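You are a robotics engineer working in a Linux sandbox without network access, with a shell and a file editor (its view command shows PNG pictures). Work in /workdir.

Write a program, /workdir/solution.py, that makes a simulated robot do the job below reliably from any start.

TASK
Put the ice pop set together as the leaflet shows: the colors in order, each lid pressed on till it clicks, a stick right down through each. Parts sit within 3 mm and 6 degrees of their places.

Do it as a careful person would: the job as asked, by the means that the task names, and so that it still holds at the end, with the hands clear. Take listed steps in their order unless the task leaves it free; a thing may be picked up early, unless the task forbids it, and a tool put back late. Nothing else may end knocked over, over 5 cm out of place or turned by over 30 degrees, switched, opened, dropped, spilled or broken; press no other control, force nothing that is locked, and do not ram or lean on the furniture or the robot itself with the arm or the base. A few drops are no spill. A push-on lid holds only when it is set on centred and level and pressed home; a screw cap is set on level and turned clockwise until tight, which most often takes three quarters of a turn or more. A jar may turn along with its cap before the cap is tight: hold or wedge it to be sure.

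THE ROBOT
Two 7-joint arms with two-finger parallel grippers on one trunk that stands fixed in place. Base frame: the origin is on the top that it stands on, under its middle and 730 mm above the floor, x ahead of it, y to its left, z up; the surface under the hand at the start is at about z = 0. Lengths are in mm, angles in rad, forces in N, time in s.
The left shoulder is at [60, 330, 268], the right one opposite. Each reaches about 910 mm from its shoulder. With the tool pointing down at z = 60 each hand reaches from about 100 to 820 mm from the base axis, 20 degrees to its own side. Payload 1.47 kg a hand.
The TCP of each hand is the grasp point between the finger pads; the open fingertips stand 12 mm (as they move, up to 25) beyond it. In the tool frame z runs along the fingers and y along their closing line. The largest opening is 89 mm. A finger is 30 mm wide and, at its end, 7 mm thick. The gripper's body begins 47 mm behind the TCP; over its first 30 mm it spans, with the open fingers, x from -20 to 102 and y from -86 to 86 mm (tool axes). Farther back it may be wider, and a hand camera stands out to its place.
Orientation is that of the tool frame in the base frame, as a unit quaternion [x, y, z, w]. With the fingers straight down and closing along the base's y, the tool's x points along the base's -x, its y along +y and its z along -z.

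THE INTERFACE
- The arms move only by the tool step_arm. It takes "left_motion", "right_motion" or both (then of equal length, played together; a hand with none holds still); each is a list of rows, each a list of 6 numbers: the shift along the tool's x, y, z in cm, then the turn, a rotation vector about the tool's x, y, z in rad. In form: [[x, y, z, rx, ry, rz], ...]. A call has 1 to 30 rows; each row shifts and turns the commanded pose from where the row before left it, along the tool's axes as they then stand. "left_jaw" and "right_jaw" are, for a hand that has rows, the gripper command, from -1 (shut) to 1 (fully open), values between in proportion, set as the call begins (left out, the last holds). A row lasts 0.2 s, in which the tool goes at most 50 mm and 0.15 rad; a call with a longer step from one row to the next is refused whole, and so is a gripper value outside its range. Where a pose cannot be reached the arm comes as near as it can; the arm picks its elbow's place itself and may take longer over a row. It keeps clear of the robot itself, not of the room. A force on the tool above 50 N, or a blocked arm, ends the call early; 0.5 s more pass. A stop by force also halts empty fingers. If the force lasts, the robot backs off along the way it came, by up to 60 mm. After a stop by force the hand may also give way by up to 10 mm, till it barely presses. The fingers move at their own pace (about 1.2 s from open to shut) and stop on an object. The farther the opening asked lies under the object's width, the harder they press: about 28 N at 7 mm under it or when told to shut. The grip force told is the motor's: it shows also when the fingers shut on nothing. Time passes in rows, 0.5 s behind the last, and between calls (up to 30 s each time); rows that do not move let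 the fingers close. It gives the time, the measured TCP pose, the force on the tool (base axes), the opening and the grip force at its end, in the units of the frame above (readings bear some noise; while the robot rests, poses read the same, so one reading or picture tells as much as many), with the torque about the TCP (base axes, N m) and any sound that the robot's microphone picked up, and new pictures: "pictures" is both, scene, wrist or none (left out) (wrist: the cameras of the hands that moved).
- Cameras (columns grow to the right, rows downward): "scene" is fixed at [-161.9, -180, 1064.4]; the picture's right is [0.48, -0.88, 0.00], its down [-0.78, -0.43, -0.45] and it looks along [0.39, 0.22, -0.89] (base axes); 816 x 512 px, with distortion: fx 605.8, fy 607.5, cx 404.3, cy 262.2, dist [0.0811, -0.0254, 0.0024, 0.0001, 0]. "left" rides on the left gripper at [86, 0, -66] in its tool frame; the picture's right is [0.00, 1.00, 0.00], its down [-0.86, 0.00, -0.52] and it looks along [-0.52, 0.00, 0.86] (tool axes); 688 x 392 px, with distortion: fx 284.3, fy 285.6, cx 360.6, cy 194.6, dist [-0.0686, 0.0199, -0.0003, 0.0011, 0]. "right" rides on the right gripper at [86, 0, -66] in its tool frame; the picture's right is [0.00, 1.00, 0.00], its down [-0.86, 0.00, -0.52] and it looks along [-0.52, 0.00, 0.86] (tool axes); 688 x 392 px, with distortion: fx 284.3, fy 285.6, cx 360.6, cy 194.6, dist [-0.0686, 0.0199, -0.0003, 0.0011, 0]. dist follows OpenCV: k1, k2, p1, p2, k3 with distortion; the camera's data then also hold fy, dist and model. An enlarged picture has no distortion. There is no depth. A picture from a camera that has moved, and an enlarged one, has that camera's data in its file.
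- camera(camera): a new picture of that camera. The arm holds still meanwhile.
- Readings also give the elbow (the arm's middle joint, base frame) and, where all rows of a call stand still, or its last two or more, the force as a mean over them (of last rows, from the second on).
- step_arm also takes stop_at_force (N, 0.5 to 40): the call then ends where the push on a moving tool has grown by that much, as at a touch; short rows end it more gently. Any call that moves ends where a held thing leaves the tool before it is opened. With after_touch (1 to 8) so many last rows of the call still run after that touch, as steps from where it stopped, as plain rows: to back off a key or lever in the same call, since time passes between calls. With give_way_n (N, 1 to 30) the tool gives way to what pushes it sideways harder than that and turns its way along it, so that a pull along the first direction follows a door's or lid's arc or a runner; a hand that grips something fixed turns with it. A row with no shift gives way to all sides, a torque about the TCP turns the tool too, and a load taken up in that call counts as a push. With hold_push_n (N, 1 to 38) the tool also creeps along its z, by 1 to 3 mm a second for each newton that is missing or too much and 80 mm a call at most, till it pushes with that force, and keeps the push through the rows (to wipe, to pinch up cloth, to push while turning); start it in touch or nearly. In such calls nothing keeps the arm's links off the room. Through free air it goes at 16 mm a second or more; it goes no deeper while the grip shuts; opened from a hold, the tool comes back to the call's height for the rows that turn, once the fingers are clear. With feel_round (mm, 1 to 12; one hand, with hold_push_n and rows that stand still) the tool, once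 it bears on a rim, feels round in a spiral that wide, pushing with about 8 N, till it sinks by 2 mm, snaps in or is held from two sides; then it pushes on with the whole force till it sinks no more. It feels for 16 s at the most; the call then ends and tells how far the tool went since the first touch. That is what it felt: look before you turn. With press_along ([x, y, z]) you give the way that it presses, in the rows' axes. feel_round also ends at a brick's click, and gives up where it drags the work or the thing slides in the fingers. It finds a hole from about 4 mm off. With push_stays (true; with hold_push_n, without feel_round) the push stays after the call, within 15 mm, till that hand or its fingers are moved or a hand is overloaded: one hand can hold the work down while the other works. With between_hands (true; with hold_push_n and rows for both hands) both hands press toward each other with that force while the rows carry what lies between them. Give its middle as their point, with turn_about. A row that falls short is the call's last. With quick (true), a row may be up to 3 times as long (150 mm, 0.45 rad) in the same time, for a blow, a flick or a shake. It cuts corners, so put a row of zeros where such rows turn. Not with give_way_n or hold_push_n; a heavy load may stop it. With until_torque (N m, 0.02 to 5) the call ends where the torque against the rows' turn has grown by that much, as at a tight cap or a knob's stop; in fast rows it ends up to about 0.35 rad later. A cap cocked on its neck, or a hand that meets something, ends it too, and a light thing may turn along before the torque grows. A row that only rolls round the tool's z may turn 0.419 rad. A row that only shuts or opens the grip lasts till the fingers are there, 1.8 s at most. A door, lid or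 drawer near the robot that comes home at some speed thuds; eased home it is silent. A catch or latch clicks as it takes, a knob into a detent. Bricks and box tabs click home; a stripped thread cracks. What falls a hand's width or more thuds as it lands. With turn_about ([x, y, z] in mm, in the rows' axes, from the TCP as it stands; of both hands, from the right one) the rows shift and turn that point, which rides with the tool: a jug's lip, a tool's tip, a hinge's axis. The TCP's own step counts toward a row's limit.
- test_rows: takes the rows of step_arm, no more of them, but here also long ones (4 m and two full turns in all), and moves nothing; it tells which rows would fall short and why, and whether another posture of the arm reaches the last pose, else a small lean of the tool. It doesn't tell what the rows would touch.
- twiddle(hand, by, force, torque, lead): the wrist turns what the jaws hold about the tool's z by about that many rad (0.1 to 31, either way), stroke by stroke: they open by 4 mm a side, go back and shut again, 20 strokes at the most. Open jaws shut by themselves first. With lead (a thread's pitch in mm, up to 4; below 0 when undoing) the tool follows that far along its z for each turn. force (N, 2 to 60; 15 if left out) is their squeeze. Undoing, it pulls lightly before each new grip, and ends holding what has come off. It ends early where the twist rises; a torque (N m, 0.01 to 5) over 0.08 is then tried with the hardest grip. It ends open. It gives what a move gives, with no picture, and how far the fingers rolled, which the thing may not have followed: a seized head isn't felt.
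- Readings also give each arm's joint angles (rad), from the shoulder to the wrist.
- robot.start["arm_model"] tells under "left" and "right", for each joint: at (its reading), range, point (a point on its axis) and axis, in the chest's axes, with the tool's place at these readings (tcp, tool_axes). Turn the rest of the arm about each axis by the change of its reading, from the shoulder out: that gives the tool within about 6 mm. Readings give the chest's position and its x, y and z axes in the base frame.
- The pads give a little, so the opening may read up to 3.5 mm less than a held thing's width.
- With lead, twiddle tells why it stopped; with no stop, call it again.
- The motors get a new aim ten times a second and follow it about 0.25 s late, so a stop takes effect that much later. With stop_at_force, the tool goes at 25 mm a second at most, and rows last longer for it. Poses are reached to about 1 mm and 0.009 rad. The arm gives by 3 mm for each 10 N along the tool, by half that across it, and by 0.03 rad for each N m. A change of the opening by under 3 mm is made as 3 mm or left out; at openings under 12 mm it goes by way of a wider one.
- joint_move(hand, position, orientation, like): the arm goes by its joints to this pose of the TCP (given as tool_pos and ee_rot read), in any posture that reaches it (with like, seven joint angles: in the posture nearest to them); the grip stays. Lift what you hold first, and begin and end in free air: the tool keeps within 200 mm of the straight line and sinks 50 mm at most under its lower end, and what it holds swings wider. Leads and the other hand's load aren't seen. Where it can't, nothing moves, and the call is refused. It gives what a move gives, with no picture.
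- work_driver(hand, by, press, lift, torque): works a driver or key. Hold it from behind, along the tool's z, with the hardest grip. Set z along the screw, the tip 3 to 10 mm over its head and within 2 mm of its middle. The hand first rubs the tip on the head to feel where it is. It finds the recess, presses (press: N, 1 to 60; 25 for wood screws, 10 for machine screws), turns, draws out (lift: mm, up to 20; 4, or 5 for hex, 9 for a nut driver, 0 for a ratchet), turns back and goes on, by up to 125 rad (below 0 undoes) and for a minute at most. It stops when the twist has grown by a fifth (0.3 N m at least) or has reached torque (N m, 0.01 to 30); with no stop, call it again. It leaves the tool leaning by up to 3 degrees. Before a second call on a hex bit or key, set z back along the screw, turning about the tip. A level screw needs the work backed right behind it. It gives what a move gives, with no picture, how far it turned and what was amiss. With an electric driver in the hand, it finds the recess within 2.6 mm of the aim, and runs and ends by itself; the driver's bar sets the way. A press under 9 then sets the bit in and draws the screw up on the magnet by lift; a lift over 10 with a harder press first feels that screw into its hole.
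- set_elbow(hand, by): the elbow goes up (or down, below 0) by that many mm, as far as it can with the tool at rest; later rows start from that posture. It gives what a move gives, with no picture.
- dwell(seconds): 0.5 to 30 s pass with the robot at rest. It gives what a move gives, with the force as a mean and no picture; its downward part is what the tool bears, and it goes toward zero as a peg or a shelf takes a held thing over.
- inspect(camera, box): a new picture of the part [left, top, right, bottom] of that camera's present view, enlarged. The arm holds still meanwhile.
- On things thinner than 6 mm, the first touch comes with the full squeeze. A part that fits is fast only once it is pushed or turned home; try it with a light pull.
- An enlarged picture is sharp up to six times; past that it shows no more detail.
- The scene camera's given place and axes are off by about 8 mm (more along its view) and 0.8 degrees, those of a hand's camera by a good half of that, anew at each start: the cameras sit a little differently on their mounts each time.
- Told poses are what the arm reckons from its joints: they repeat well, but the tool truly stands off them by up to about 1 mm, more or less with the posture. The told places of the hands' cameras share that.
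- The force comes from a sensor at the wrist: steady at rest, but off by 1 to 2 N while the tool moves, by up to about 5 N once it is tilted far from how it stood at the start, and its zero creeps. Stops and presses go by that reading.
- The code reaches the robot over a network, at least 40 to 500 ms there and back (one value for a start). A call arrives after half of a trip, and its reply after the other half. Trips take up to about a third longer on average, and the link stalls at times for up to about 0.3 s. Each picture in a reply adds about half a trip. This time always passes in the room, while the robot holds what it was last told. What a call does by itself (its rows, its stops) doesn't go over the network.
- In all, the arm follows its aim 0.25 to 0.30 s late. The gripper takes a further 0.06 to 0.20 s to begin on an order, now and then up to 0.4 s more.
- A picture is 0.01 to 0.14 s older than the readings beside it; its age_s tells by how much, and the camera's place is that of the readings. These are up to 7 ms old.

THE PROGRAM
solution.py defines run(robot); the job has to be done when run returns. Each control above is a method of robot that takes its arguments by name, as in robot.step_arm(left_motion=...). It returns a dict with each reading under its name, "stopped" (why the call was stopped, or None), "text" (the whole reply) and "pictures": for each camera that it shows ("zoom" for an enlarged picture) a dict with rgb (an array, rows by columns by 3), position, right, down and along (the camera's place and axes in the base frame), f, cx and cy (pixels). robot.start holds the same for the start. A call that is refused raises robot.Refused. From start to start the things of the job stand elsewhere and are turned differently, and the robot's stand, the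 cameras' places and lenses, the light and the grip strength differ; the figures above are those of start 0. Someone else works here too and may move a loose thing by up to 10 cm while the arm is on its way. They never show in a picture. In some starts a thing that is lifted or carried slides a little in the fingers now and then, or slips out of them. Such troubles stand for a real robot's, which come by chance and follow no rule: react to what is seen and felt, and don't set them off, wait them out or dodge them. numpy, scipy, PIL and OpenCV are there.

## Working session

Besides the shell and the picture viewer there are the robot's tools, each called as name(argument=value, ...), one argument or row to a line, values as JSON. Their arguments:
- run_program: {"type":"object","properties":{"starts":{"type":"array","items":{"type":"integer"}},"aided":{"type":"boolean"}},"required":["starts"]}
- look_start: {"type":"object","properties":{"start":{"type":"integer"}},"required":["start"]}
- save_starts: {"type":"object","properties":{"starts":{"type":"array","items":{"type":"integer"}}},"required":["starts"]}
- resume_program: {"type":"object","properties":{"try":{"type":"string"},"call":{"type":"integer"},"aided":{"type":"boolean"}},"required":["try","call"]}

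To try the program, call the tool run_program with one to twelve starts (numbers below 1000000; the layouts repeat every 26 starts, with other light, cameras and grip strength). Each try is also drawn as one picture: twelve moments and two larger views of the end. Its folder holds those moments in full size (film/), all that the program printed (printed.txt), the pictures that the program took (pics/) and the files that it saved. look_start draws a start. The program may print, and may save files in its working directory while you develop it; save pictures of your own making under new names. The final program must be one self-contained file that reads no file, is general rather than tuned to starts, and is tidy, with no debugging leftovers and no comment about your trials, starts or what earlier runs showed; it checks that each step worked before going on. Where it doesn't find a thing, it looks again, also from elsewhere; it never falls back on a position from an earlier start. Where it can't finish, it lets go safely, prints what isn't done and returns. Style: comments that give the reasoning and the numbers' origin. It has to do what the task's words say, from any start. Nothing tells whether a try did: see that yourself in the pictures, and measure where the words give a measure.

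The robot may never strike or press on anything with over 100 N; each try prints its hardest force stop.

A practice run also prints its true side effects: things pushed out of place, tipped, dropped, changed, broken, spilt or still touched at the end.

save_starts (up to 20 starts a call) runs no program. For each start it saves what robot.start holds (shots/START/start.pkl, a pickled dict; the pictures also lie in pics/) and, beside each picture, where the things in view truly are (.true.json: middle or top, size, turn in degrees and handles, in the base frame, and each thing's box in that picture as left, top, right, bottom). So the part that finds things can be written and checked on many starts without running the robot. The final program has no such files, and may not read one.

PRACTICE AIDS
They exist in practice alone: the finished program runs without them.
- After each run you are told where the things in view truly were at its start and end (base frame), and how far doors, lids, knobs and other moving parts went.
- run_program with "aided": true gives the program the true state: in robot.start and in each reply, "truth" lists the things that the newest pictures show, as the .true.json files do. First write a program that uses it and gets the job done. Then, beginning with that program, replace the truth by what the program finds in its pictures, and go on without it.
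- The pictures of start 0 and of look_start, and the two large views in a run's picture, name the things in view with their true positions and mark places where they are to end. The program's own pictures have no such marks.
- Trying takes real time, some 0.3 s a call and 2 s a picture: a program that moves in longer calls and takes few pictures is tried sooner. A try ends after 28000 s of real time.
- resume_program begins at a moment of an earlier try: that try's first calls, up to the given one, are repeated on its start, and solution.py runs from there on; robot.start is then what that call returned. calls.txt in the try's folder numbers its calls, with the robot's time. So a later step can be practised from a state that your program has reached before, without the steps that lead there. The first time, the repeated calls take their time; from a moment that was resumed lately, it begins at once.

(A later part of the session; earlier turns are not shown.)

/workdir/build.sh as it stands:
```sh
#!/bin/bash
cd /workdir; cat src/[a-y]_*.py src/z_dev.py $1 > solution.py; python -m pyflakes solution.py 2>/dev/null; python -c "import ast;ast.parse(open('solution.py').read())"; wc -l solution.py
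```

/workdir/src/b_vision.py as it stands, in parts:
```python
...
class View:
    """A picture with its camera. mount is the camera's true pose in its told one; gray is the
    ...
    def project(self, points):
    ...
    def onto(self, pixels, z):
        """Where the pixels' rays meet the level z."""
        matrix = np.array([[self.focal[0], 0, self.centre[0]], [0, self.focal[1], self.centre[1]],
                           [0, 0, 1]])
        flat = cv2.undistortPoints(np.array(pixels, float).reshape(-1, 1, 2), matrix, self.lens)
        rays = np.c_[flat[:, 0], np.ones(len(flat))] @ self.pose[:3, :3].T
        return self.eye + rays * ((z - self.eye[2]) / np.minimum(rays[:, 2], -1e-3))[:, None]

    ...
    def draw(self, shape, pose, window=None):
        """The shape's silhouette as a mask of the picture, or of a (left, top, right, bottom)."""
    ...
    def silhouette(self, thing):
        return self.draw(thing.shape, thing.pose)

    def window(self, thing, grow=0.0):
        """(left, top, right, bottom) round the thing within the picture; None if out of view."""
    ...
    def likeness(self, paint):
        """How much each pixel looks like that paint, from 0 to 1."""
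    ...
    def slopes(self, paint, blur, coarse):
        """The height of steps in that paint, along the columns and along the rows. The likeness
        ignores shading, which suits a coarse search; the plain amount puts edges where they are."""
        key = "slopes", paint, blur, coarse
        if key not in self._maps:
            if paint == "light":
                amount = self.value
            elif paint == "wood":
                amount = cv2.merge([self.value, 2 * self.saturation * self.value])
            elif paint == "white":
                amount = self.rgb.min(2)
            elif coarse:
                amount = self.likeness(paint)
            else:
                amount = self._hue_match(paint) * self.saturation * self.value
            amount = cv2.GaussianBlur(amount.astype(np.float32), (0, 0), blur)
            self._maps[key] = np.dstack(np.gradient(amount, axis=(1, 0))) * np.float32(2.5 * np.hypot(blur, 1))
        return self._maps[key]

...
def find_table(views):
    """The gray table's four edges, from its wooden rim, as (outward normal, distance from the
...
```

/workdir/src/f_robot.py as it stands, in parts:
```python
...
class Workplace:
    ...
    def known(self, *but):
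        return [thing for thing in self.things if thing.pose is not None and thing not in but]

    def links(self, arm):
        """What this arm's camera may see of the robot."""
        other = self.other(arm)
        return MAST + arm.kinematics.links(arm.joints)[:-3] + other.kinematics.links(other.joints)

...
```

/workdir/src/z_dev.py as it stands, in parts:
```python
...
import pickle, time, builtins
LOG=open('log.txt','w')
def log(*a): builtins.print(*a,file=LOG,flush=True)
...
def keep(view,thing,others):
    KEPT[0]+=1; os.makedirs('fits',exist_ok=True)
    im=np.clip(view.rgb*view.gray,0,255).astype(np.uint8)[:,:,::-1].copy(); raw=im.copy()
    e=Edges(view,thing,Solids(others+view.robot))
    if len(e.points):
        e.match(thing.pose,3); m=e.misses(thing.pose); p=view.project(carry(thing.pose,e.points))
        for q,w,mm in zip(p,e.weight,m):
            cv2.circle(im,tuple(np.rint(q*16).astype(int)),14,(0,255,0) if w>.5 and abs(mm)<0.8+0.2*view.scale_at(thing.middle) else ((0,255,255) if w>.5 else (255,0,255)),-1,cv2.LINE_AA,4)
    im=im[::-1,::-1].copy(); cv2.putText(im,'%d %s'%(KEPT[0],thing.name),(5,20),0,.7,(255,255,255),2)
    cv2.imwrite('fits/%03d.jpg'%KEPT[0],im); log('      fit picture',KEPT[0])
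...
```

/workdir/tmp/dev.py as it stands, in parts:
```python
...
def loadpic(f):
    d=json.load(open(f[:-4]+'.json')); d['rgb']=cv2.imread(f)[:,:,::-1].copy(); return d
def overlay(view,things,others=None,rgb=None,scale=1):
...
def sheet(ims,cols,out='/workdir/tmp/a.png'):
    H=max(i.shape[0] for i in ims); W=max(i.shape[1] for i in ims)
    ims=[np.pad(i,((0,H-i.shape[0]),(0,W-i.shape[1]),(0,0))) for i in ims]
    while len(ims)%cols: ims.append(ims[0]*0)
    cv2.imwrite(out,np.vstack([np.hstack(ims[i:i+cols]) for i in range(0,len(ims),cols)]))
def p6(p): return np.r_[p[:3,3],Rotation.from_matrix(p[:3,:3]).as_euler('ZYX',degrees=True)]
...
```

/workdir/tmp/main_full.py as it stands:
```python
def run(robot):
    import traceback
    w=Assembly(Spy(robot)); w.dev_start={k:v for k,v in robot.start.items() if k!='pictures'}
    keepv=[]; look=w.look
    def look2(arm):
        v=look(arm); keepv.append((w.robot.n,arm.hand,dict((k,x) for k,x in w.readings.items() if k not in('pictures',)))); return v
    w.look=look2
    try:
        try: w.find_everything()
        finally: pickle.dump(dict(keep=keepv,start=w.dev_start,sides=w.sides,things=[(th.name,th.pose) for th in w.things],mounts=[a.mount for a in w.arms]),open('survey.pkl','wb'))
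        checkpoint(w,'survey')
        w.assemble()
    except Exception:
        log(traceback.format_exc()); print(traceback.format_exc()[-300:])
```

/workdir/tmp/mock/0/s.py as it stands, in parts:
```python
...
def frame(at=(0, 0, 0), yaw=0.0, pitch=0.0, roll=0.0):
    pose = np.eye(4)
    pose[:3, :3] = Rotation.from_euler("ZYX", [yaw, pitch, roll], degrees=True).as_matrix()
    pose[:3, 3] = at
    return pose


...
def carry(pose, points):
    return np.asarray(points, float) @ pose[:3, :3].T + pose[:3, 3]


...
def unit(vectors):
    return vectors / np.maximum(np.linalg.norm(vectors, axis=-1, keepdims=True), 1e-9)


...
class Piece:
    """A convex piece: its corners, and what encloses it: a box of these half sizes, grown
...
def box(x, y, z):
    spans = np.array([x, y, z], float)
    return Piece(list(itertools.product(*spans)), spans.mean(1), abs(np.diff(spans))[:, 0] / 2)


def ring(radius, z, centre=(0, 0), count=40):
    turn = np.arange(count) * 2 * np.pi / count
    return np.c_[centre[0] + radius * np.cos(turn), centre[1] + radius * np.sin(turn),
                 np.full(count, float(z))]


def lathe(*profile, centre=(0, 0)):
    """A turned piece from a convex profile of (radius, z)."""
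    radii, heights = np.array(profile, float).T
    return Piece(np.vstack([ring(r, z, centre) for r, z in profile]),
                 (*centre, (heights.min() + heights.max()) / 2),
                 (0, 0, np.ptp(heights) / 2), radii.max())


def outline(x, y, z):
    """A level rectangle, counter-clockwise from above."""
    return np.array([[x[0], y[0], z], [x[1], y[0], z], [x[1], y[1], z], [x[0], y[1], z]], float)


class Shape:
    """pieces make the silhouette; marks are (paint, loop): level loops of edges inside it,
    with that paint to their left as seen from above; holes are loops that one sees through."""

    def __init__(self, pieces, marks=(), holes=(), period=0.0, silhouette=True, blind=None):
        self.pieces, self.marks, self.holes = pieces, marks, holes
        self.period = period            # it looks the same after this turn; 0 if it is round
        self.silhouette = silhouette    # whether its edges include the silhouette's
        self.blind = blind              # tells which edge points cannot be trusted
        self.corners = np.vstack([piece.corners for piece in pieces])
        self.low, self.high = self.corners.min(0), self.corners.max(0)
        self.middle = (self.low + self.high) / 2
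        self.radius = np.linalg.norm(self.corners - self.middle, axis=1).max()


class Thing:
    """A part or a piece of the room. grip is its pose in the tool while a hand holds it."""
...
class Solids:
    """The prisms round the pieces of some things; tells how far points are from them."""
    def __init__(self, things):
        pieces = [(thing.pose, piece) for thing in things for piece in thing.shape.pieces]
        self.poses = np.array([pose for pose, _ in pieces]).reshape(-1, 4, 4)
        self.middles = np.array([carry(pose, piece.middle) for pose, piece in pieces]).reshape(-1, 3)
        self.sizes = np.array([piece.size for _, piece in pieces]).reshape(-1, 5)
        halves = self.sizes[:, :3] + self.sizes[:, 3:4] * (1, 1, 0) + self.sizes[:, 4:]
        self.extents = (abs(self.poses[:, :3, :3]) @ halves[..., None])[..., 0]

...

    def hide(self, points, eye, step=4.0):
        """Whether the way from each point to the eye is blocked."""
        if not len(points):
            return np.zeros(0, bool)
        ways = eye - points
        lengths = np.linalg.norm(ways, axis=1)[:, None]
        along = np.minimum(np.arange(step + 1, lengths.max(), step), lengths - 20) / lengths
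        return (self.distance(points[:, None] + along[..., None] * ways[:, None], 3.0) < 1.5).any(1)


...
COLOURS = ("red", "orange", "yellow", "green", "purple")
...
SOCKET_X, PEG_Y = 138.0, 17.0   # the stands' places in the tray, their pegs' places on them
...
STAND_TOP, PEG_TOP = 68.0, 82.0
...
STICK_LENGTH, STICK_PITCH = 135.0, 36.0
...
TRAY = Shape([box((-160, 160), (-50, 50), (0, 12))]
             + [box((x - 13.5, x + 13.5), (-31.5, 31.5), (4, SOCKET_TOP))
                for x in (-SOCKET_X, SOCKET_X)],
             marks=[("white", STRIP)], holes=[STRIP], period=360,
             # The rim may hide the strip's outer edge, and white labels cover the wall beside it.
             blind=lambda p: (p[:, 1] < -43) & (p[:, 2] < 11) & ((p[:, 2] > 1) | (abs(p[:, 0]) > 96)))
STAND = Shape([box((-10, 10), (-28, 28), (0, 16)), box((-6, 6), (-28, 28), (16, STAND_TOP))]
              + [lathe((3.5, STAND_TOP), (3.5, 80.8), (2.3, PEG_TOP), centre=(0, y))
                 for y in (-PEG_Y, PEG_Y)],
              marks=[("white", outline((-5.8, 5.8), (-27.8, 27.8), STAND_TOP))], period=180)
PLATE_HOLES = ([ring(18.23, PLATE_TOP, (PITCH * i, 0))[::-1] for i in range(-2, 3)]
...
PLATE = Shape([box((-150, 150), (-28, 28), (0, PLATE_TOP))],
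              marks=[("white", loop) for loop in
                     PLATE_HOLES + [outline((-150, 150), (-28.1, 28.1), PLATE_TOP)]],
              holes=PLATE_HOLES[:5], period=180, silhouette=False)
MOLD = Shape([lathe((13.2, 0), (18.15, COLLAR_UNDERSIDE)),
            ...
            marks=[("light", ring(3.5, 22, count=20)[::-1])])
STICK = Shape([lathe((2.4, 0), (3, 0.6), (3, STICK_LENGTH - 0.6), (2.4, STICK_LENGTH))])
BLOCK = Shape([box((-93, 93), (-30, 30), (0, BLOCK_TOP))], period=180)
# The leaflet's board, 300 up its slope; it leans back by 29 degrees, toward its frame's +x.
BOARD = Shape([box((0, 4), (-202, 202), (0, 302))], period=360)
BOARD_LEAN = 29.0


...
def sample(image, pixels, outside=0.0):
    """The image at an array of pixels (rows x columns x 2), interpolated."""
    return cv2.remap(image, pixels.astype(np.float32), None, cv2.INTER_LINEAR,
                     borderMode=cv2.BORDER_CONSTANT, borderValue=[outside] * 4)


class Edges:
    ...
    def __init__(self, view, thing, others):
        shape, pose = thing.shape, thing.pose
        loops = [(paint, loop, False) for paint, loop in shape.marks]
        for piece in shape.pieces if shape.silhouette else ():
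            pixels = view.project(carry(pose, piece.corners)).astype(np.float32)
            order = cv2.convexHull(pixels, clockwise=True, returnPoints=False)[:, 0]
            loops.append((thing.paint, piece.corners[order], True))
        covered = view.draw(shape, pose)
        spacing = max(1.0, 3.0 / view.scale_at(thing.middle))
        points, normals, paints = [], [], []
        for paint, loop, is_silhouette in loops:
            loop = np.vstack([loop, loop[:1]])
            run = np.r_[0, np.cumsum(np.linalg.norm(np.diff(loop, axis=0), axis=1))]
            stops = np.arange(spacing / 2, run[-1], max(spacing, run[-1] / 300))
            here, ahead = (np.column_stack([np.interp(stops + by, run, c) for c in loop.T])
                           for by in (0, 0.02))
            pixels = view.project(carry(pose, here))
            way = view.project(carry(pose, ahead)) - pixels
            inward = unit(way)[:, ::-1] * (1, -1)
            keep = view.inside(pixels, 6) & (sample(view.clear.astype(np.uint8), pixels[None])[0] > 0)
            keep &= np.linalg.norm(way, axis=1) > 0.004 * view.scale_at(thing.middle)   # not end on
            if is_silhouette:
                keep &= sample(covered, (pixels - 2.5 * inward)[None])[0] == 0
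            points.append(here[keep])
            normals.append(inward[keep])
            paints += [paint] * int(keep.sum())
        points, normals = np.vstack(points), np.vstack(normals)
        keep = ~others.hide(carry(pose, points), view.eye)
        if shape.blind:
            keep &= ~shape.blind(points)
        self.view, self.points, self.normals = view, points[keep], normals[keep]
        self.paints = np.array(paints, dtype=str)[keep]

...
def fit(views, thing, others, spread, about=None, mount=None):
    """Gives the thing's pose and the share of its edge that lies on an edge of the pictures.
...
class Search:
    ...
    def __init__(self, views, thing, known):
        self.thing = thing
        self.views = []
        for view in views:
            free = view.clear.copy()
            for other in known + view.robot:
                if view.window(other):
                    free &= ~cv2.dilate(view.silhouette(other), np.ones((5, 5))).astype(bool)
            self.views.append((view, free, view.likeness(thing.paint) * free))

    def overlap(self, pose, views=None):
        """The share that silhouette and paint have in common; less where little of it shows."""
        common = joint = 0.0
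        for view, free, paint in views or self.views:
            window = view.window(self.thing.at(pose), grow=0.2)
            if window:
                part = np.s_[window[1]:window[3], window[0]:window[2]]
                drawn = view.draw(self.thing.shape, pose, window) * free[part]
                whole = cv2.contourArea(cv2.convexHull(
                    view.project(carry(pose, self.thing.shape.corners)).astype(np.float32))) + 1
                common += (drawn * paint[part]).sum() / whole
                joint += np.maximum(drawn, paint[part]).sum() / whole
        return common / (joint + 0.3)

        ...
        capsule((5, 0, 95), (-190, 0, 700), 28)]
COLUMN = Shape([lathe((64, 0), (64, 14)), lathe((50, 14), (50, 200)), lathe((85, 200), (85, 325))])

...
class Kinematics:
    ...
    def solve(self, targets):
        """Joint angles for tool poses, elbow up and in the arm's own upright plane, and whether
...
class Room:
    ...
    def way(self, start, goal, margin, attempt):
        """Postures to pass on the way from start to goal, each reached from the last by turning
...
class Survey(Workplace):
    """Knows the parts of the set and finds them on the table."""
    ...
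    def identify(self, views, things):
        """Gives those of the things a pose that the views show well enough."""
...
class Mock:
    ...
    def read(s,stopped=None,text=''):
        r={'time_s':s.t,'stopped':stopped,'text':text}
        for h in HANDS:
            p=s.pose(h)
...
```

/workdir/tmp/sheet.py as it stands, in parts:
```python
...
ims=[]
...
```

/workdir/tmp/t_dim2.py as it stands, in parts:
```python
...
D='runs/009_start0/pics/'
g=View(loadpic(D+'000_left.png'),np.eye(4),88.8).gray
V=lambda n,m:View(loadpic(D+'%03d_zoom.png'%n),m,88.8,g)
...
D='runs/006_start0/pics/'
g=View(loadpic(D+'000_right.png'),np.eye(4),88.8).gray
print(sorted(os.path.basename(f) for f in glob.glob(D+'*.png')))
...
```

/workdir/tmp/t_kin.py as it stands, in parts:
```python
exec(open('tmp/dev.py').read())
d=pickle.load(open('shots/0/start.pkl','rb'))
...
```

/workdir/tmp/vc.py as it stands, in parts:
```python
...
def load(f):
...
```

View /workdir/tmp/a.png

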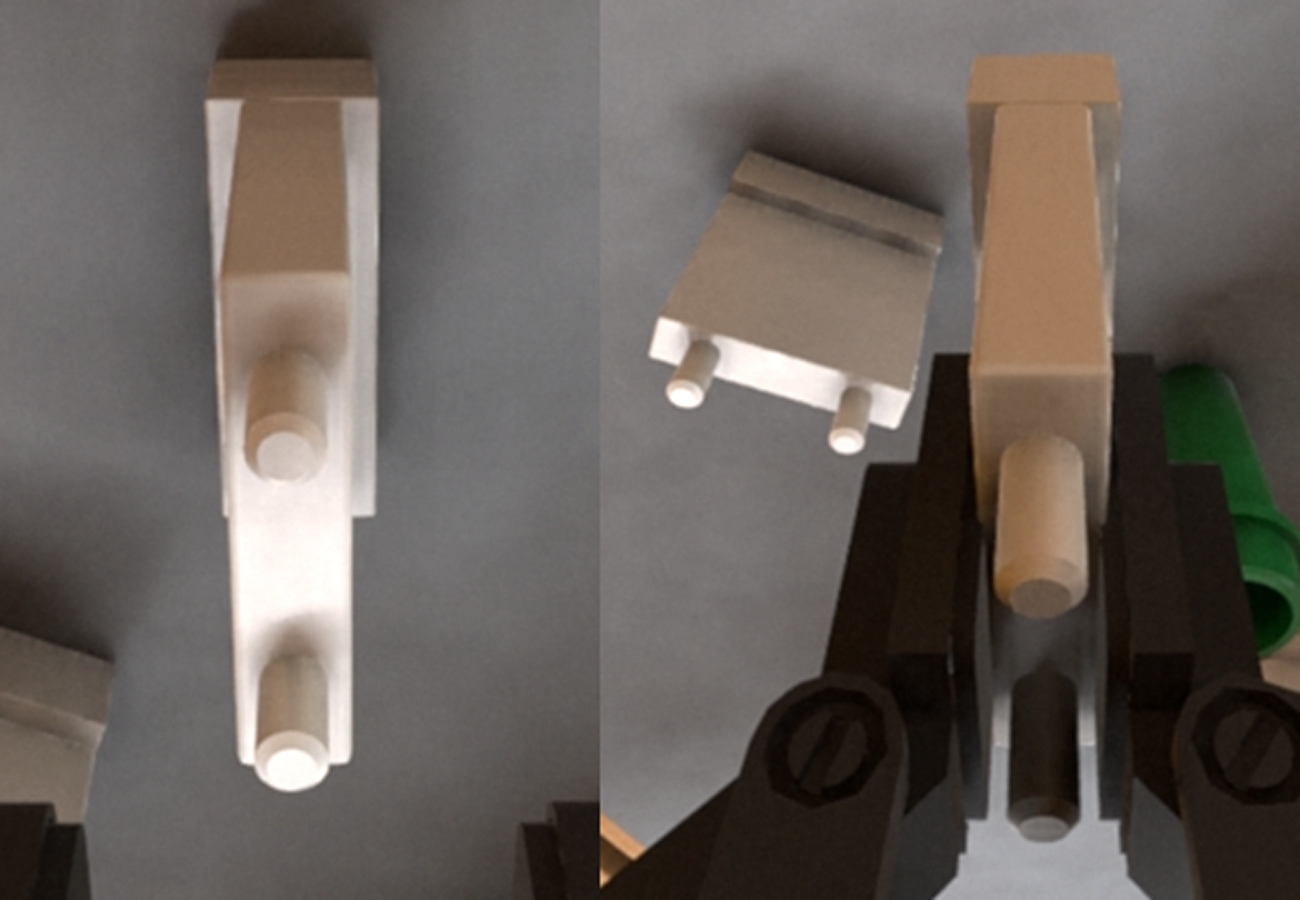

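```bash
cd /workdir && sed -i 's/if .scene. not in f and .film. not in f and/if "fits" not in f and "scene" not in f and "film" not in f and/' tmp/sheet.py && sed -i 's/im=im\[::-1,::-1\].copy(); cv2.putText/cv2.putText/' src/z_dev.py && cat > tmp/t_id.py <<'EOF'
exec(open('tmp/dev.py').read()+open('src/z_dev.py').read().replace("open('log.txt','w')","sys.stdout"))
def rebuild(run):
    S=pickle.load(open(run+'/survey.pkl','rb'))
    class R: start=S['start']
    w=Survey(R); views=[]
    for a,m in zip(w.arms,S['mounts']): a.mount=m
    fs=sorted(f for f in glob.glob(run+'/pics/*.png') if f.endswith(('left.png','right.png')) and '/000_' not in f)
    for f,(n,h,rd) in zip(fs,S['keep']):
        w.readings.update(rd); arm=w.arms[h=='right']
        views.append(View(loadpic(f),arm.mount,arm.gap,robot=w.links(arm),arm=arm))
    return w,views,S
def draw_all(w,views,out='/workdir/tmp/a.png',cols=2,mask=True):
    ims=[]
    for v in views:
        im=np.clip(v.rgb*v.gray,0,255).astype(np.uint8)[:,:,::-1].copy()
        for th in v.robot+w.known():
            cs=cv2.findContours(v.silhouette(th),cv2.RETR_EXTERNAL,cv2.CHAIN_APPROX_SIMPLE)[0]; cv2.drawContours(im,cs,-1,(255,100,0) if th.name=='robot' else (0,255,0),1)
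        if mask: im[v.likeness('white')>.5,2]=255
        ims.append(im[::-1,::-1])
    sheet(ims,cols,out)
if __name__=='__main__':
  for run in sys.argv[1:]:
    w,views,S=rebuild(run); t=time.time()
    w.sides=find_table(views); print(run,[(round(np.degrees(np.arctan2(n[1],n[0]))),round(p),bool(s)) for n,p,s in w.sides])
    w.identify(views,w.things); print(time.time()-t)
    draw_all(w,views[:10],mask=False)
EOF
python tmp/t_id.py runs/013_start0 | tail -4
```

```text
identify purple lid 0.87 0.74 [379.3, -460.4, 0.0, 0.0, -0.0, 0.0]
identify stand 0.68 0.64 [363.4, 296.3, 0.0, 66.6, -0.0, 0.0]
identify stand 0.51 0.29 [623.8, 108.9, 0.0, 92.5, -0.0, -0.0]
15.049885749816895
```

View /workdir/tmp/a.png

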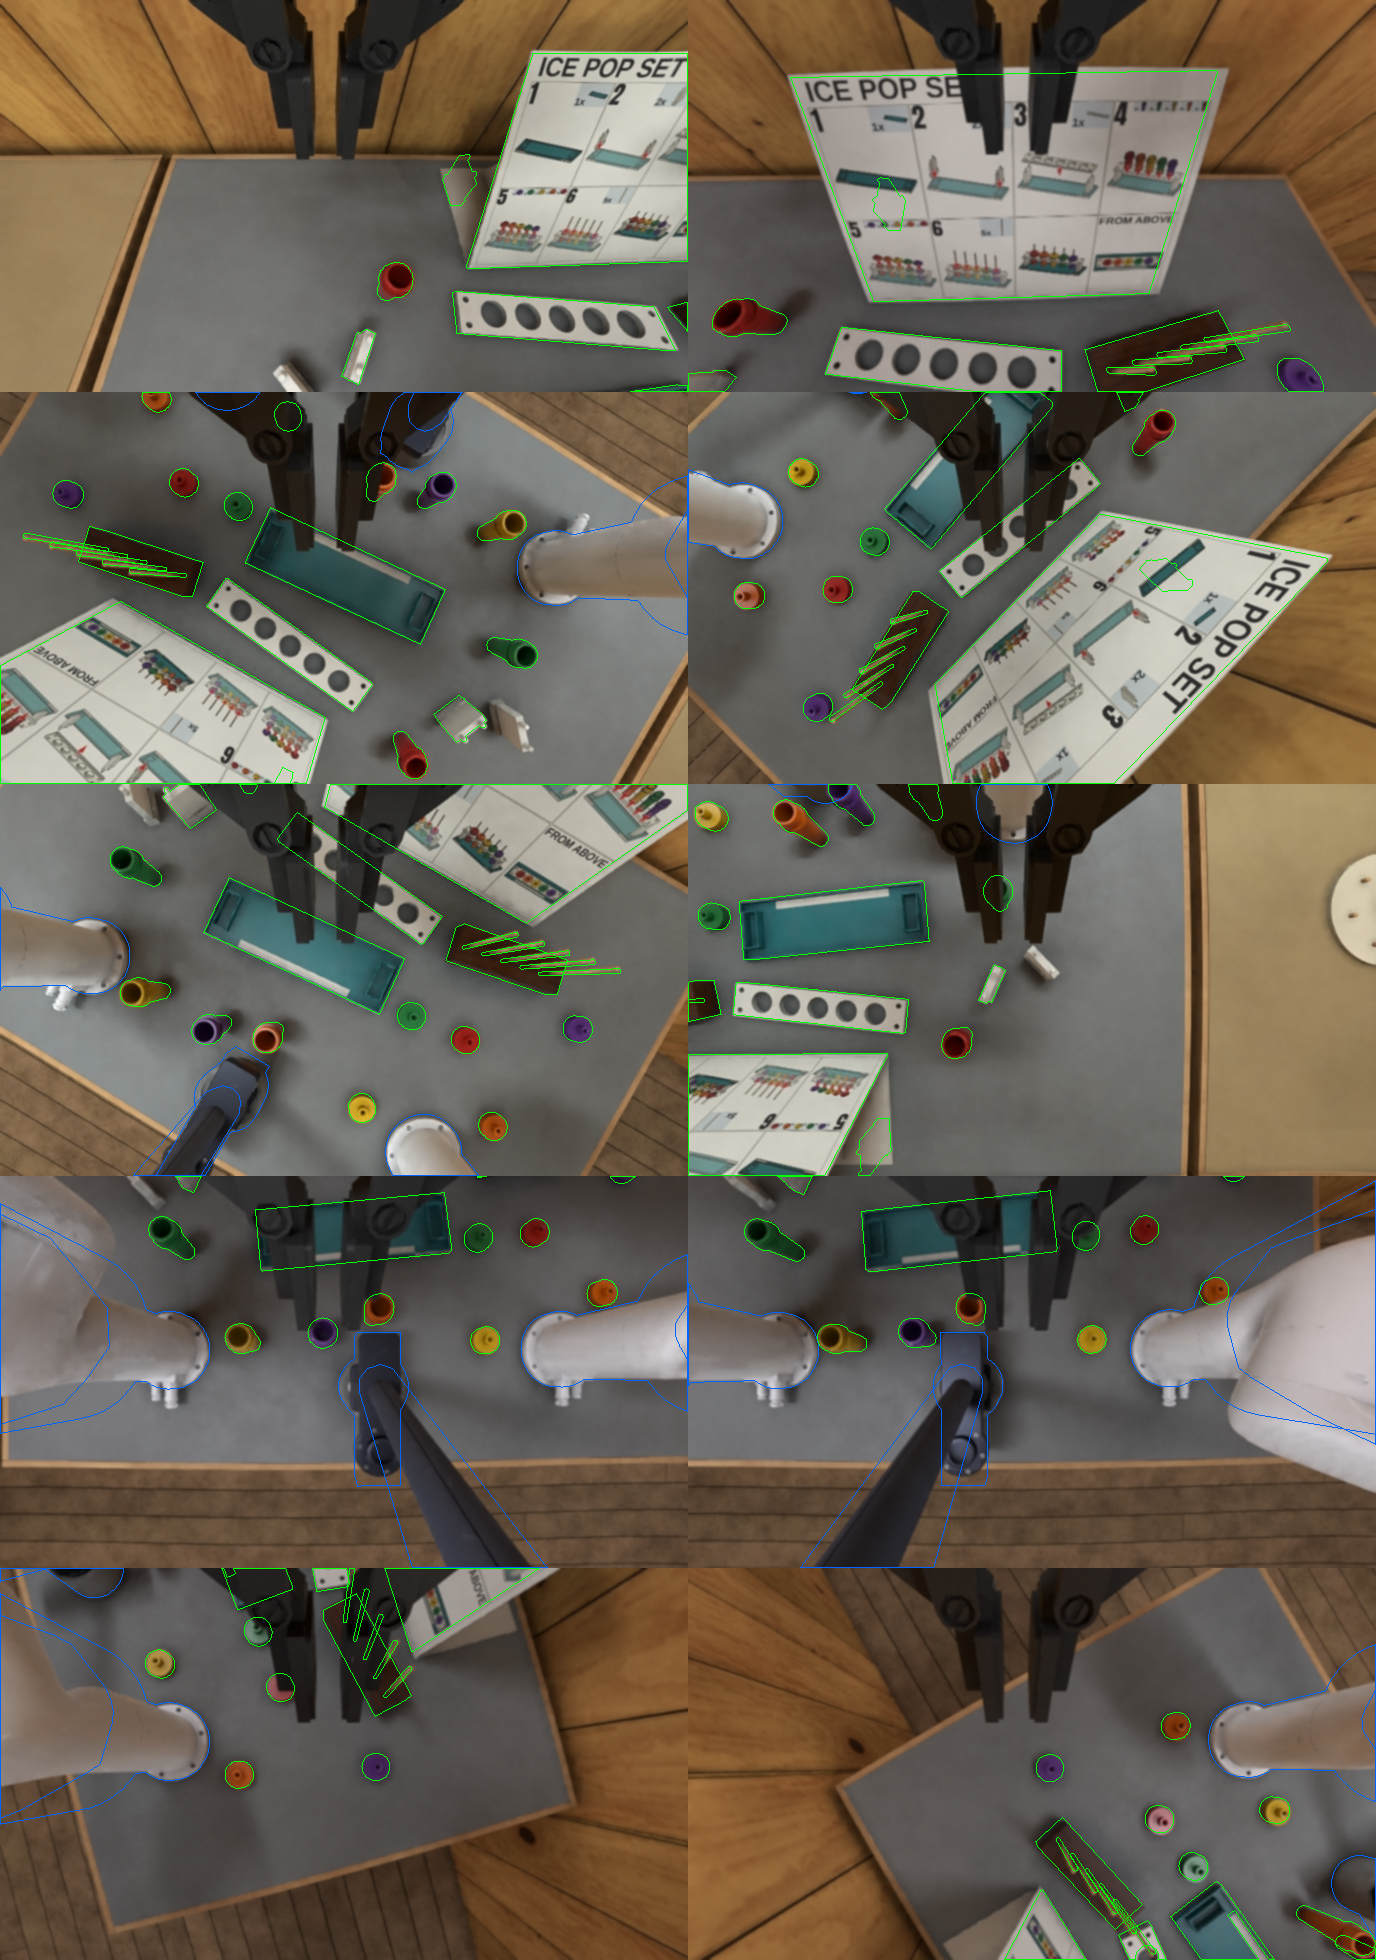

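```bash
cd /workdir && cat > tmp/t_board.py <<'EOF'
exec(open('tmp/t_id.py').read().split("if __name__")[0])
w,views,S=rebuild('runs/013_start0')
def ray(x,y):
    k=int(y//392)*2+int(x//688); v=views[k]; p=(687-x%688,391-y%392); return v.eye,unit(v.onto(p,0)[0]-v.eye)
def tri(*pts):
    A=np.zeros((3,3)); b=np.zeros(3)
    for p in pts:
        e,d=ray(*p); M=np.eye(3)-np.outer(d,d); A+=M; b+=M@e
    return np.linalg.solve(A,b)
def at(z,*p):
    e,d=ray(*p); return e+d*(z-e[2])/d[2]
TL=tri((531,50),(788,75),(1333,555)); print('TL',TL,'TR',at(TL[2],1228,69))
print('BL',tri((467,269),(869,302),(327,718),(1100,511),(888,1054)))
print('BR',tri((1160,294),(113,600),(928,689),(531,923),(413,1658),(1042,1888)))
print('RL',tri((440,169),(892,1164)),at(0,440,169),at(0,892,1164),'RR',tri((515,1633),(966,1937)),at(0,515,1633),at(0,966,1937))
print('conn',tri((171,1407),(571,1404),(1170,1405)),tri((171,1407),(783,1407),(62,1009)),tri((564,1405),(1169,1406)),tri((578,1400),(1184,1399)))
EOF
python tmp/t_board.py
```

```text
TL [631.76 122.8  265.12] TR [ 639.74 -295.89  265.12]
BL [480.92 118.49   3.98]
BR [ 490.55 -297.37    8.12]
RL [671.99 122.87   4.98] [673.86 119.03   0.  ] [677.11 122.     0.  ] RR [ 596.15 -330.86  106.98] [ 682.06 -301.15    0.  ] [ 645.61 -282.07    0.  ]
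conn [ 23.93  30.36 516.34] [-35.14 317.44  20.83] [ -32.91 -312.88   37.64] [ -23.88 -338.84   35.67]
```

```bash
cd /workdir && cat > tmp/ed.py <<'EOF'
def sub(f,a,b):
    f='/workdir/src/'+[x for x in __import__('os').listdir('/workdir/src') if x.startswith(f)][0]
    s=open(f).read(); assert s.count(a)==1,(f,a,s.count(a)); open(f,'w').write(s.replace(a,b))
EOF
python - <<'EOF'
exec(open('/workdir/tmp/ed.py').read())
sub('a','''    """pieces make the silhouette; marks are (paint, loop): level loops of edges inside it,
    with that paint to their left as seen from above; holes are loops that one sees through."""

    def __init__(self, pieces, marks=(), holes=(), period=0.0, silhouette=True, blind=None):
        self.pieces, self.marks, self.holes = pieces, marks, holes
        self.period = period            # it looks the same after this turn; 0 if it is round
        self.silhouette = silhouette    # whether its edges include the silhouette's
        self.blind = blind              # tells which edge points cannot be trusted
''','''    """pieces make the silhouette; marks are (paint, loop): level loops of edges inside it,
    with that paint to their left as seen from above; holes are loops that one sees through.
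    The paint "any" stands for a change of colour either way."""

    def __init__(self, pieces, marks=(), holes=(), period=0.0, silhouette="own", blind=None, lit=None):
        self.pieces, self.marks, self.holes = pieces, marks, holes
        self.period = period            # it looks the same after this turn; 0 if it is round
        self.silhouette = silhouette    # the paint within the silhouette; None if it is of no use
        self.blind = blind              # tells which edge points cannot be trusted
        self.lit = lit                  # the part of it that shows its paint even in the shade
''')
sub('a','''        pieces = [(thing.pose, piece) for thing in things for piece in thing.shape.pieces]
''','''        self.things = things
        pieces = [(thing.pose, piece) for thing in things for piece in thing.shape.pieces]
''')
sub('a','''    def hide(self, points, eye, step=4.0):
        """Whether the way from each point to the eye is blocked."""''','''    def hide(self, points, eye, step=4.0, margin=1.5):
        """Whether the way from each point to the eye is blocked, or nearly so."""''')
sub('a','3.0) < 1.5).any(1)','3.0) < margin).any(1)')
sub('a','''              marks=[("white", outline((-5.8, 5.8), (-27.8, 27.8), STAND_TOP))], period=180)''',
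'''              # In the shade its white sides take the colour of whatever they face.
              marks=[("any", outline((-5.9, 5.9), (-27.9, 27.9), STAND_TOP)),
                     ("any", outline((-9.9, 9.9), (-27.9, 27.9), 16))]
              + [("any", ring(2.3, PEG_TOP, (0, y), 16)) for y in (-PEG_Y, PEG_Y)],
              period=180, silhouette="any", lit=Shape([box((-6, 6), (-28, 28), (STAND_TOP, STAND_TOP + 1))]))''')
sub('a','period=180, silhouette=False)','period=180, silhouette=None)')
sub('a','''(2.4, STICK_LENGTH))])''','''(2.4, STICK_LENGTH))],
              silhouette="any")''')
sub('a','''# The leaflet's board, 300 up its slope; it leans back by 29 degrees, toward its frame's +x.
BOARD = Shape([box((0, 4), (-202, 202), (0, 302))], period=360)
BOARD_LEAN = 29.0
''','''# The leaflet lies on a wedge, 420 wide and 303 up its slope, which leans toward its frame's +x.
BOARD_LEAN = 30.0
BOARD = Shape([Piece([(x, y, z) for y in (-210, 210) for x, z in ((0, 0), (0, 303), (170, 98))],
                     (85, 0, 151.5), (85, 210, 151.5))], period=360, silhouette="any",
              lit=Shape([box((0, 1), (-210, 210), (0, 303))]))
''')
sub('e','''COLUMN = Shape([lathe((64, 0), (64, 14)), lathe((50, 14), (50, 200)), lathe((85, 200), (85, 325))])''',
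'''# An arm's foot, column and shoulder, and the plugs at its back.
COLUMN = Shape([lathe((64, 0), (64, 14)), lathe((50, 14), (50, 200)), lathe((85, 200), (85, 325)),
                box((-100, -40), (-32, 32), (10, 60))])''')
sub('b','''            elif paint == "wood":
                amount = cv2.merge([self.value, 2 * self.saturation * self.value])
''','''            elif paint == "any":
                red, green, blue = cv2.split(self.rgb)
                level = (red + green + blue) / 3 + 0.2
                amount = cv2.merge([0.8 * np.log(level), (red - blue) / level,
                                    (green - (red + blue) / 2) / level])
''')
sub('c','''            loops.append((thing.paint, piece.corners[order], True))
        covered = view.draw(shape, pose)
''','''            loops.append((thing.paint if shape.silhouette == "own" else "any", piece.corners[order], True))
        covered = view.draw(shape, pose)
        for other in others.things if thing.paint in COLOURS else ():
            if other.paint == thing.paint:      # a lid has no outline against its mold
                covered |= view.silhouette(other)
        itself = Solids([thing])
''')
sub('c','''                keep &= sample(covered, (pixels - 2.5 * inward)[None])[0] == 0
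''','''                keep &= sample(covered, (pixels - 2.5 * inward)[None])[0] == 0
            elif paint == "any":
                keep &= ~itself.hide(carry(pose, here), view.eye, margin=-0.3)
''')
sub('d','''                drawn = view.draw(self.thing.shape, pose, window) * free[part]
                whole = cv2.contourArea(cv2.convexHull(
                    view.project(carry(pose, self.thing.shape.corners)).astype(np.float32))) + 1
                common += (drawn * paint[part]).sum() / whole
                joint += np.maximum(drawn, paint[part]).sum() / whole
''','''                drawn = view.draw(shape, pose, window) * free[part]
                due = drawn if shape.lit is None else drawn * (0.2 + 0.8 * view.draw(shape.lit, pose, window))
                whole = cv2.contourArea(cv2.convexHull(
                    view.project(carry(pose, (shape.lit or shape).corners)).astype(np.float32))) + 1
                common += (due * paint[part]).sum() / whole
                joint += (due + (1 - drawn) * paint[part]).sum() / whole
''')
sub('d','''        common = joint = 0.0
''','''        shape, common, joint = self.thing.shape, 0.0, 0.0
''')
EOF
cat > tmp/t_fit2.py <<'EOF'
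exec(open('tmp/dev.py').read())
r='runs/013_start0/'; S=pickle.load(open(r+'survey.pkl','rb'))
ims=[]
for f,gap,pose,sp in (('096',28.4,frame((363.3,296.3,0),66.4),(4,4,.3,0,0,2)),('096',28.4,frame((358.3,299.3,0),68.4),(4,4,.3,0,0,2)),('105',12,frame((358.9,299.4,100),67.1),(.5,4,1,3,.4,1))):
    v=View(loadpic(r+'pics/%s_zoom.png'%f),S['mounts'][1],gap,np.array([100,100,100.]))
    t=Thing('s',STAND,'white',pose); p,s=fit([v],t,Solids([]),sp,pose@frame((0,0,47))); print(p6(p),s); ims.append(overlay(v,[t.at(p)])[::-1,::-1])
sheet(ims,2)
EOF
python tmp/t_fit2.py; cp tmp/a.png tmp/b.png; python tmp/t_id.py runs/013_start0 runs/012_start{6,11,12} | grep -v 'mold\|[nedw] lid'
```

```text
[363.15 297.57   0.48  66.99  -0.    -0.  ] 0.88926244
[363.15 297.58   0.47  67.    -0.    -0.  ] 0.8928591
[362.09 297.8  100.35  66.9   -0.26  -0.51] 0.9349038
runs/013_start0 [(0, 695, True), (90, 626, True), (180, 130, True), (-90, 608, True)]
identify leaflet 0.72 0.47 [486.7, -92.5, 0.0, 1.3, 30.0, -0.0]
identify tray 0.83 0.74 [258.8, 23.2, 0.0, -84.3, -0.0, 0.0]
identify stick block 0.69 0.51 [410.8, -281.0, 0.0, 102.6, -0.0, 0.0]
identify rack plate 0.77 0.83 [404.8, 0.8, 0.0, 84.7, -0.0, -0.0]
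identify stand 0.60 0.66 [363.6, 296.1, 0.0, 67.0, -0.0, 0.0]
identify stand 0.58 0.63 [330.2, 374.1, 0.0, 133.0, -0.0, -0.0]
12.548706293106079
runs/012_start6 [(45, 495, True), (135, 330, True), (-135, 323, True), (-45, 902, True)]
identify leaflet 0.70 0.63 [429.8, -11.8, 0.0, 46.0, 30.0, 0.0]
identify tray 0.77 0.85 [243.5, -137.5, 0.0, -50.1, 0.0, 0.0]
identify stick block 0.79 0.49 [571.5, -261.4, -0.0, 151.9, 0.0, 0.0]
identify rack plate 0.78 0.85 [359.0, -59.0, -0.0, 146.3, -0.0, 0.0]
identify stand 0.53 0.77 [54.4, -136.5, -0.0, 163.6, -0.0, 0.0]
identify stand 0.48 0.29 [219.7, -150.8, -0.0, 40.0, -0.0, -0.0]
8.970973253250122
runs/012_start11 [(0, 747, True), (90, 579, True), (180, 81, True), (-90, 659, True)]
identify leaflet 0.75 0.58 [534.7, -90.2, 0.0, 3.0, 30.0, 0.0]
identify tray 0.83 0.59 [237.2, -48.2, 0.0, 99.1, 0.0, 0.0]
identify stick block 0.69 0.54 [412.1, -380.2, 0.0, 82.9, -0.0, -0.0]
identify rack plate 0.79 0.80 [452.8, 34.3, 0.0, 89.8, 0.0, -0.0]
identify stand 0.83 0.67 [406.2, 263.1, 0.0, 119.3, -0.0, 0.0]
identify stand 0.47 0.26 [70.3, 237.8, -0.0, 89.3, -0.0, 0.0]
13.104746580123901
runs/012_start12 [(45, 590, True), (135, 229, True), (-135, 225, True), (-45, 985, True)]
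identify leaflet 0.65 0.28 [501.3, 46.0, -0.0, 43.3, 30.0, 0.0]
identify tray 0.80 0.41 [351.7, -146.8, 0.0, -48.6, 0.0, -0.0]
identify stick block 0.69 0.46 [716.7, -236.7, -0.0, 149.1, -0.0, -0.0]
identify rack plate 0.57 0.33 [466.4, -102.0, -0.0, 137.8, -0.0, 0.0]
identify stand 0.59 0.48 [153.9, 7.9, -0.0, 34.2, 0.0, 0.0]
identify stand 0.59 0.32 [517.1, -49.3, -0.0, 27.2, -0.0, -0.0]
9.96981954574585
```

```bash
cd /workdir && python - <<'EOF'
exec(open('/workdir/tmp/ed.py').read())
sub('d','''            free = view.clear.copy()
            for other in known + view.robot:
                if view.window(other):
                    free &= ~cv2.dilate(view.silhouette(other), np.ones((5, 5))).astype(bool)
            self.views.append((view, free, view.likeness(thing.paint) * free))
''','''            free, paint = view.clear.copy(), view.likeness(thing.paint)
            for other in known + view.robot:
                if view.window(other):
                    covered = cv2.dilate(view.draw(Shape(other.shape.pieces), other.pose), np.ones((5, 5))) > 0
                    if thing.paint in COLOURS and other.shape in (TRAY, STAND, PLATE):
                        covered &= paint < 0.5      # the thing may stand in front of it, or lie on it
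                    free &= ~covered
            self.views.append((view, free, paint * free))
''')
EOF
./build.sh tmp/main_full.py
```

```text
1740 solution.py
```

run_program(
  starts=[0],
)

```text
start 0: the program ran to its end; ended at 344 s after 233 calls; force stops 0; side effects: none; picture: runs/014_start0/film.png
truly, at the start (base frame, mm): drip tray middle [260.0, 24.0, 9.0], turned -84.0 degrees; end stand middle [331.0, 374.0, 41.0], turned 134.0 degrees; end stand middle [364.0, 298.0, 41.0], turned 67.0 degrees; rack plate middle [405.0, 1.0, 5.0], turned -95.0 degrees; red pop mold middle [450.0, 248.0, 40.0], turned 85.0 degrees; wooden stick middle [396.0, -209.0, 73.0], turned -77.0 degrees; orange pop mold middle [113.0, -6.0, 40.0], turned -36.0 degrees; wooden stick middle [404.0, -245.0, 73.0], turned -77.0 degrees; yellow pop mold middle [72.0, 193.0, 40.0], turned 96.0 degrees; wooden stick middle [412.0, -280.0, 73.0], turned -77.0 degrees; green pop mold middle [230.0, 307.0, 40.0], turned 94.0 degrees; wooden stick middle [420.0, -315.0, 73.0], turned -77.0 degrees; purple pop mold middle [79.0, 75.0, 40.0], turned -40.0 degrees; wooden stick middle [428.0, -350.0, 73.0], turned -77.0 degrees; red mold lid middle [262.0, -292.0, 12.0], turned -73.0 degrees; yellow mold lid middle [75.0, -197.0, 12.0], turned -99.0 degrees
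truly, at the end (base frame, mm): drip tray middle [260.0, 24.0, 9.0], turned -84.0 degrees; end stand middle [246.0, 161.0, 45.0], turned 96.0 degrees; end stand middle [274.0, -114.0, 45.0], turned 96.0 degrees; rack plate middle [261.0, 23.0, 77.0], turned -84.0 degrees; red pop mold middle [252.0, 121.0, 60.0], turned 46.0 degrees; wooden stick middle [396.0, -209.0, 73.0], turned -77.0 degrees; orange pop mold middle [257.0, 72.0, 60.0], turned -120.0 degrees; wooden stick middle [404.0, -245.0, 73.0], turned -77.0 degrees; yellow pop mold middle [114.0, 219.0, 24.0], turned 117.0 degrees; green pop mold middle [230.0, 307.0, 40.0], turned 94.0 degrees; purple pop mold middle [79.0, 75.0, 40.0], turned -40.0 degrees; wooden stick middle [428.0, -350.0, 73.0], turned -77.0 degrees; red mold lid middle [262.0, -292.0, 12.0], turned -73.0 degrees; yellow mold lid middle [75.0, -197.0, 12.0], turned -99.0 degrees; green mold lid middle [250.0, -190.0, 12.0], turned -67.0 degrees; purple mold lid middle [379.0, -460.0, 12.0], turned 47.0 degrees
"solution.py", line 1587, in pick
    self.check_load(arm, grip)
    ~~~~~~~~~~~~~~~^^^^^^^^^^^
  File "solution.py", line 1549, in check_load
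    raise Trouble(f"the {arm.hand} hand has no proper hold of the {arm.load.name}")
<run_path>.Trouble: the right hand has no proper hold of the yellow mold
```

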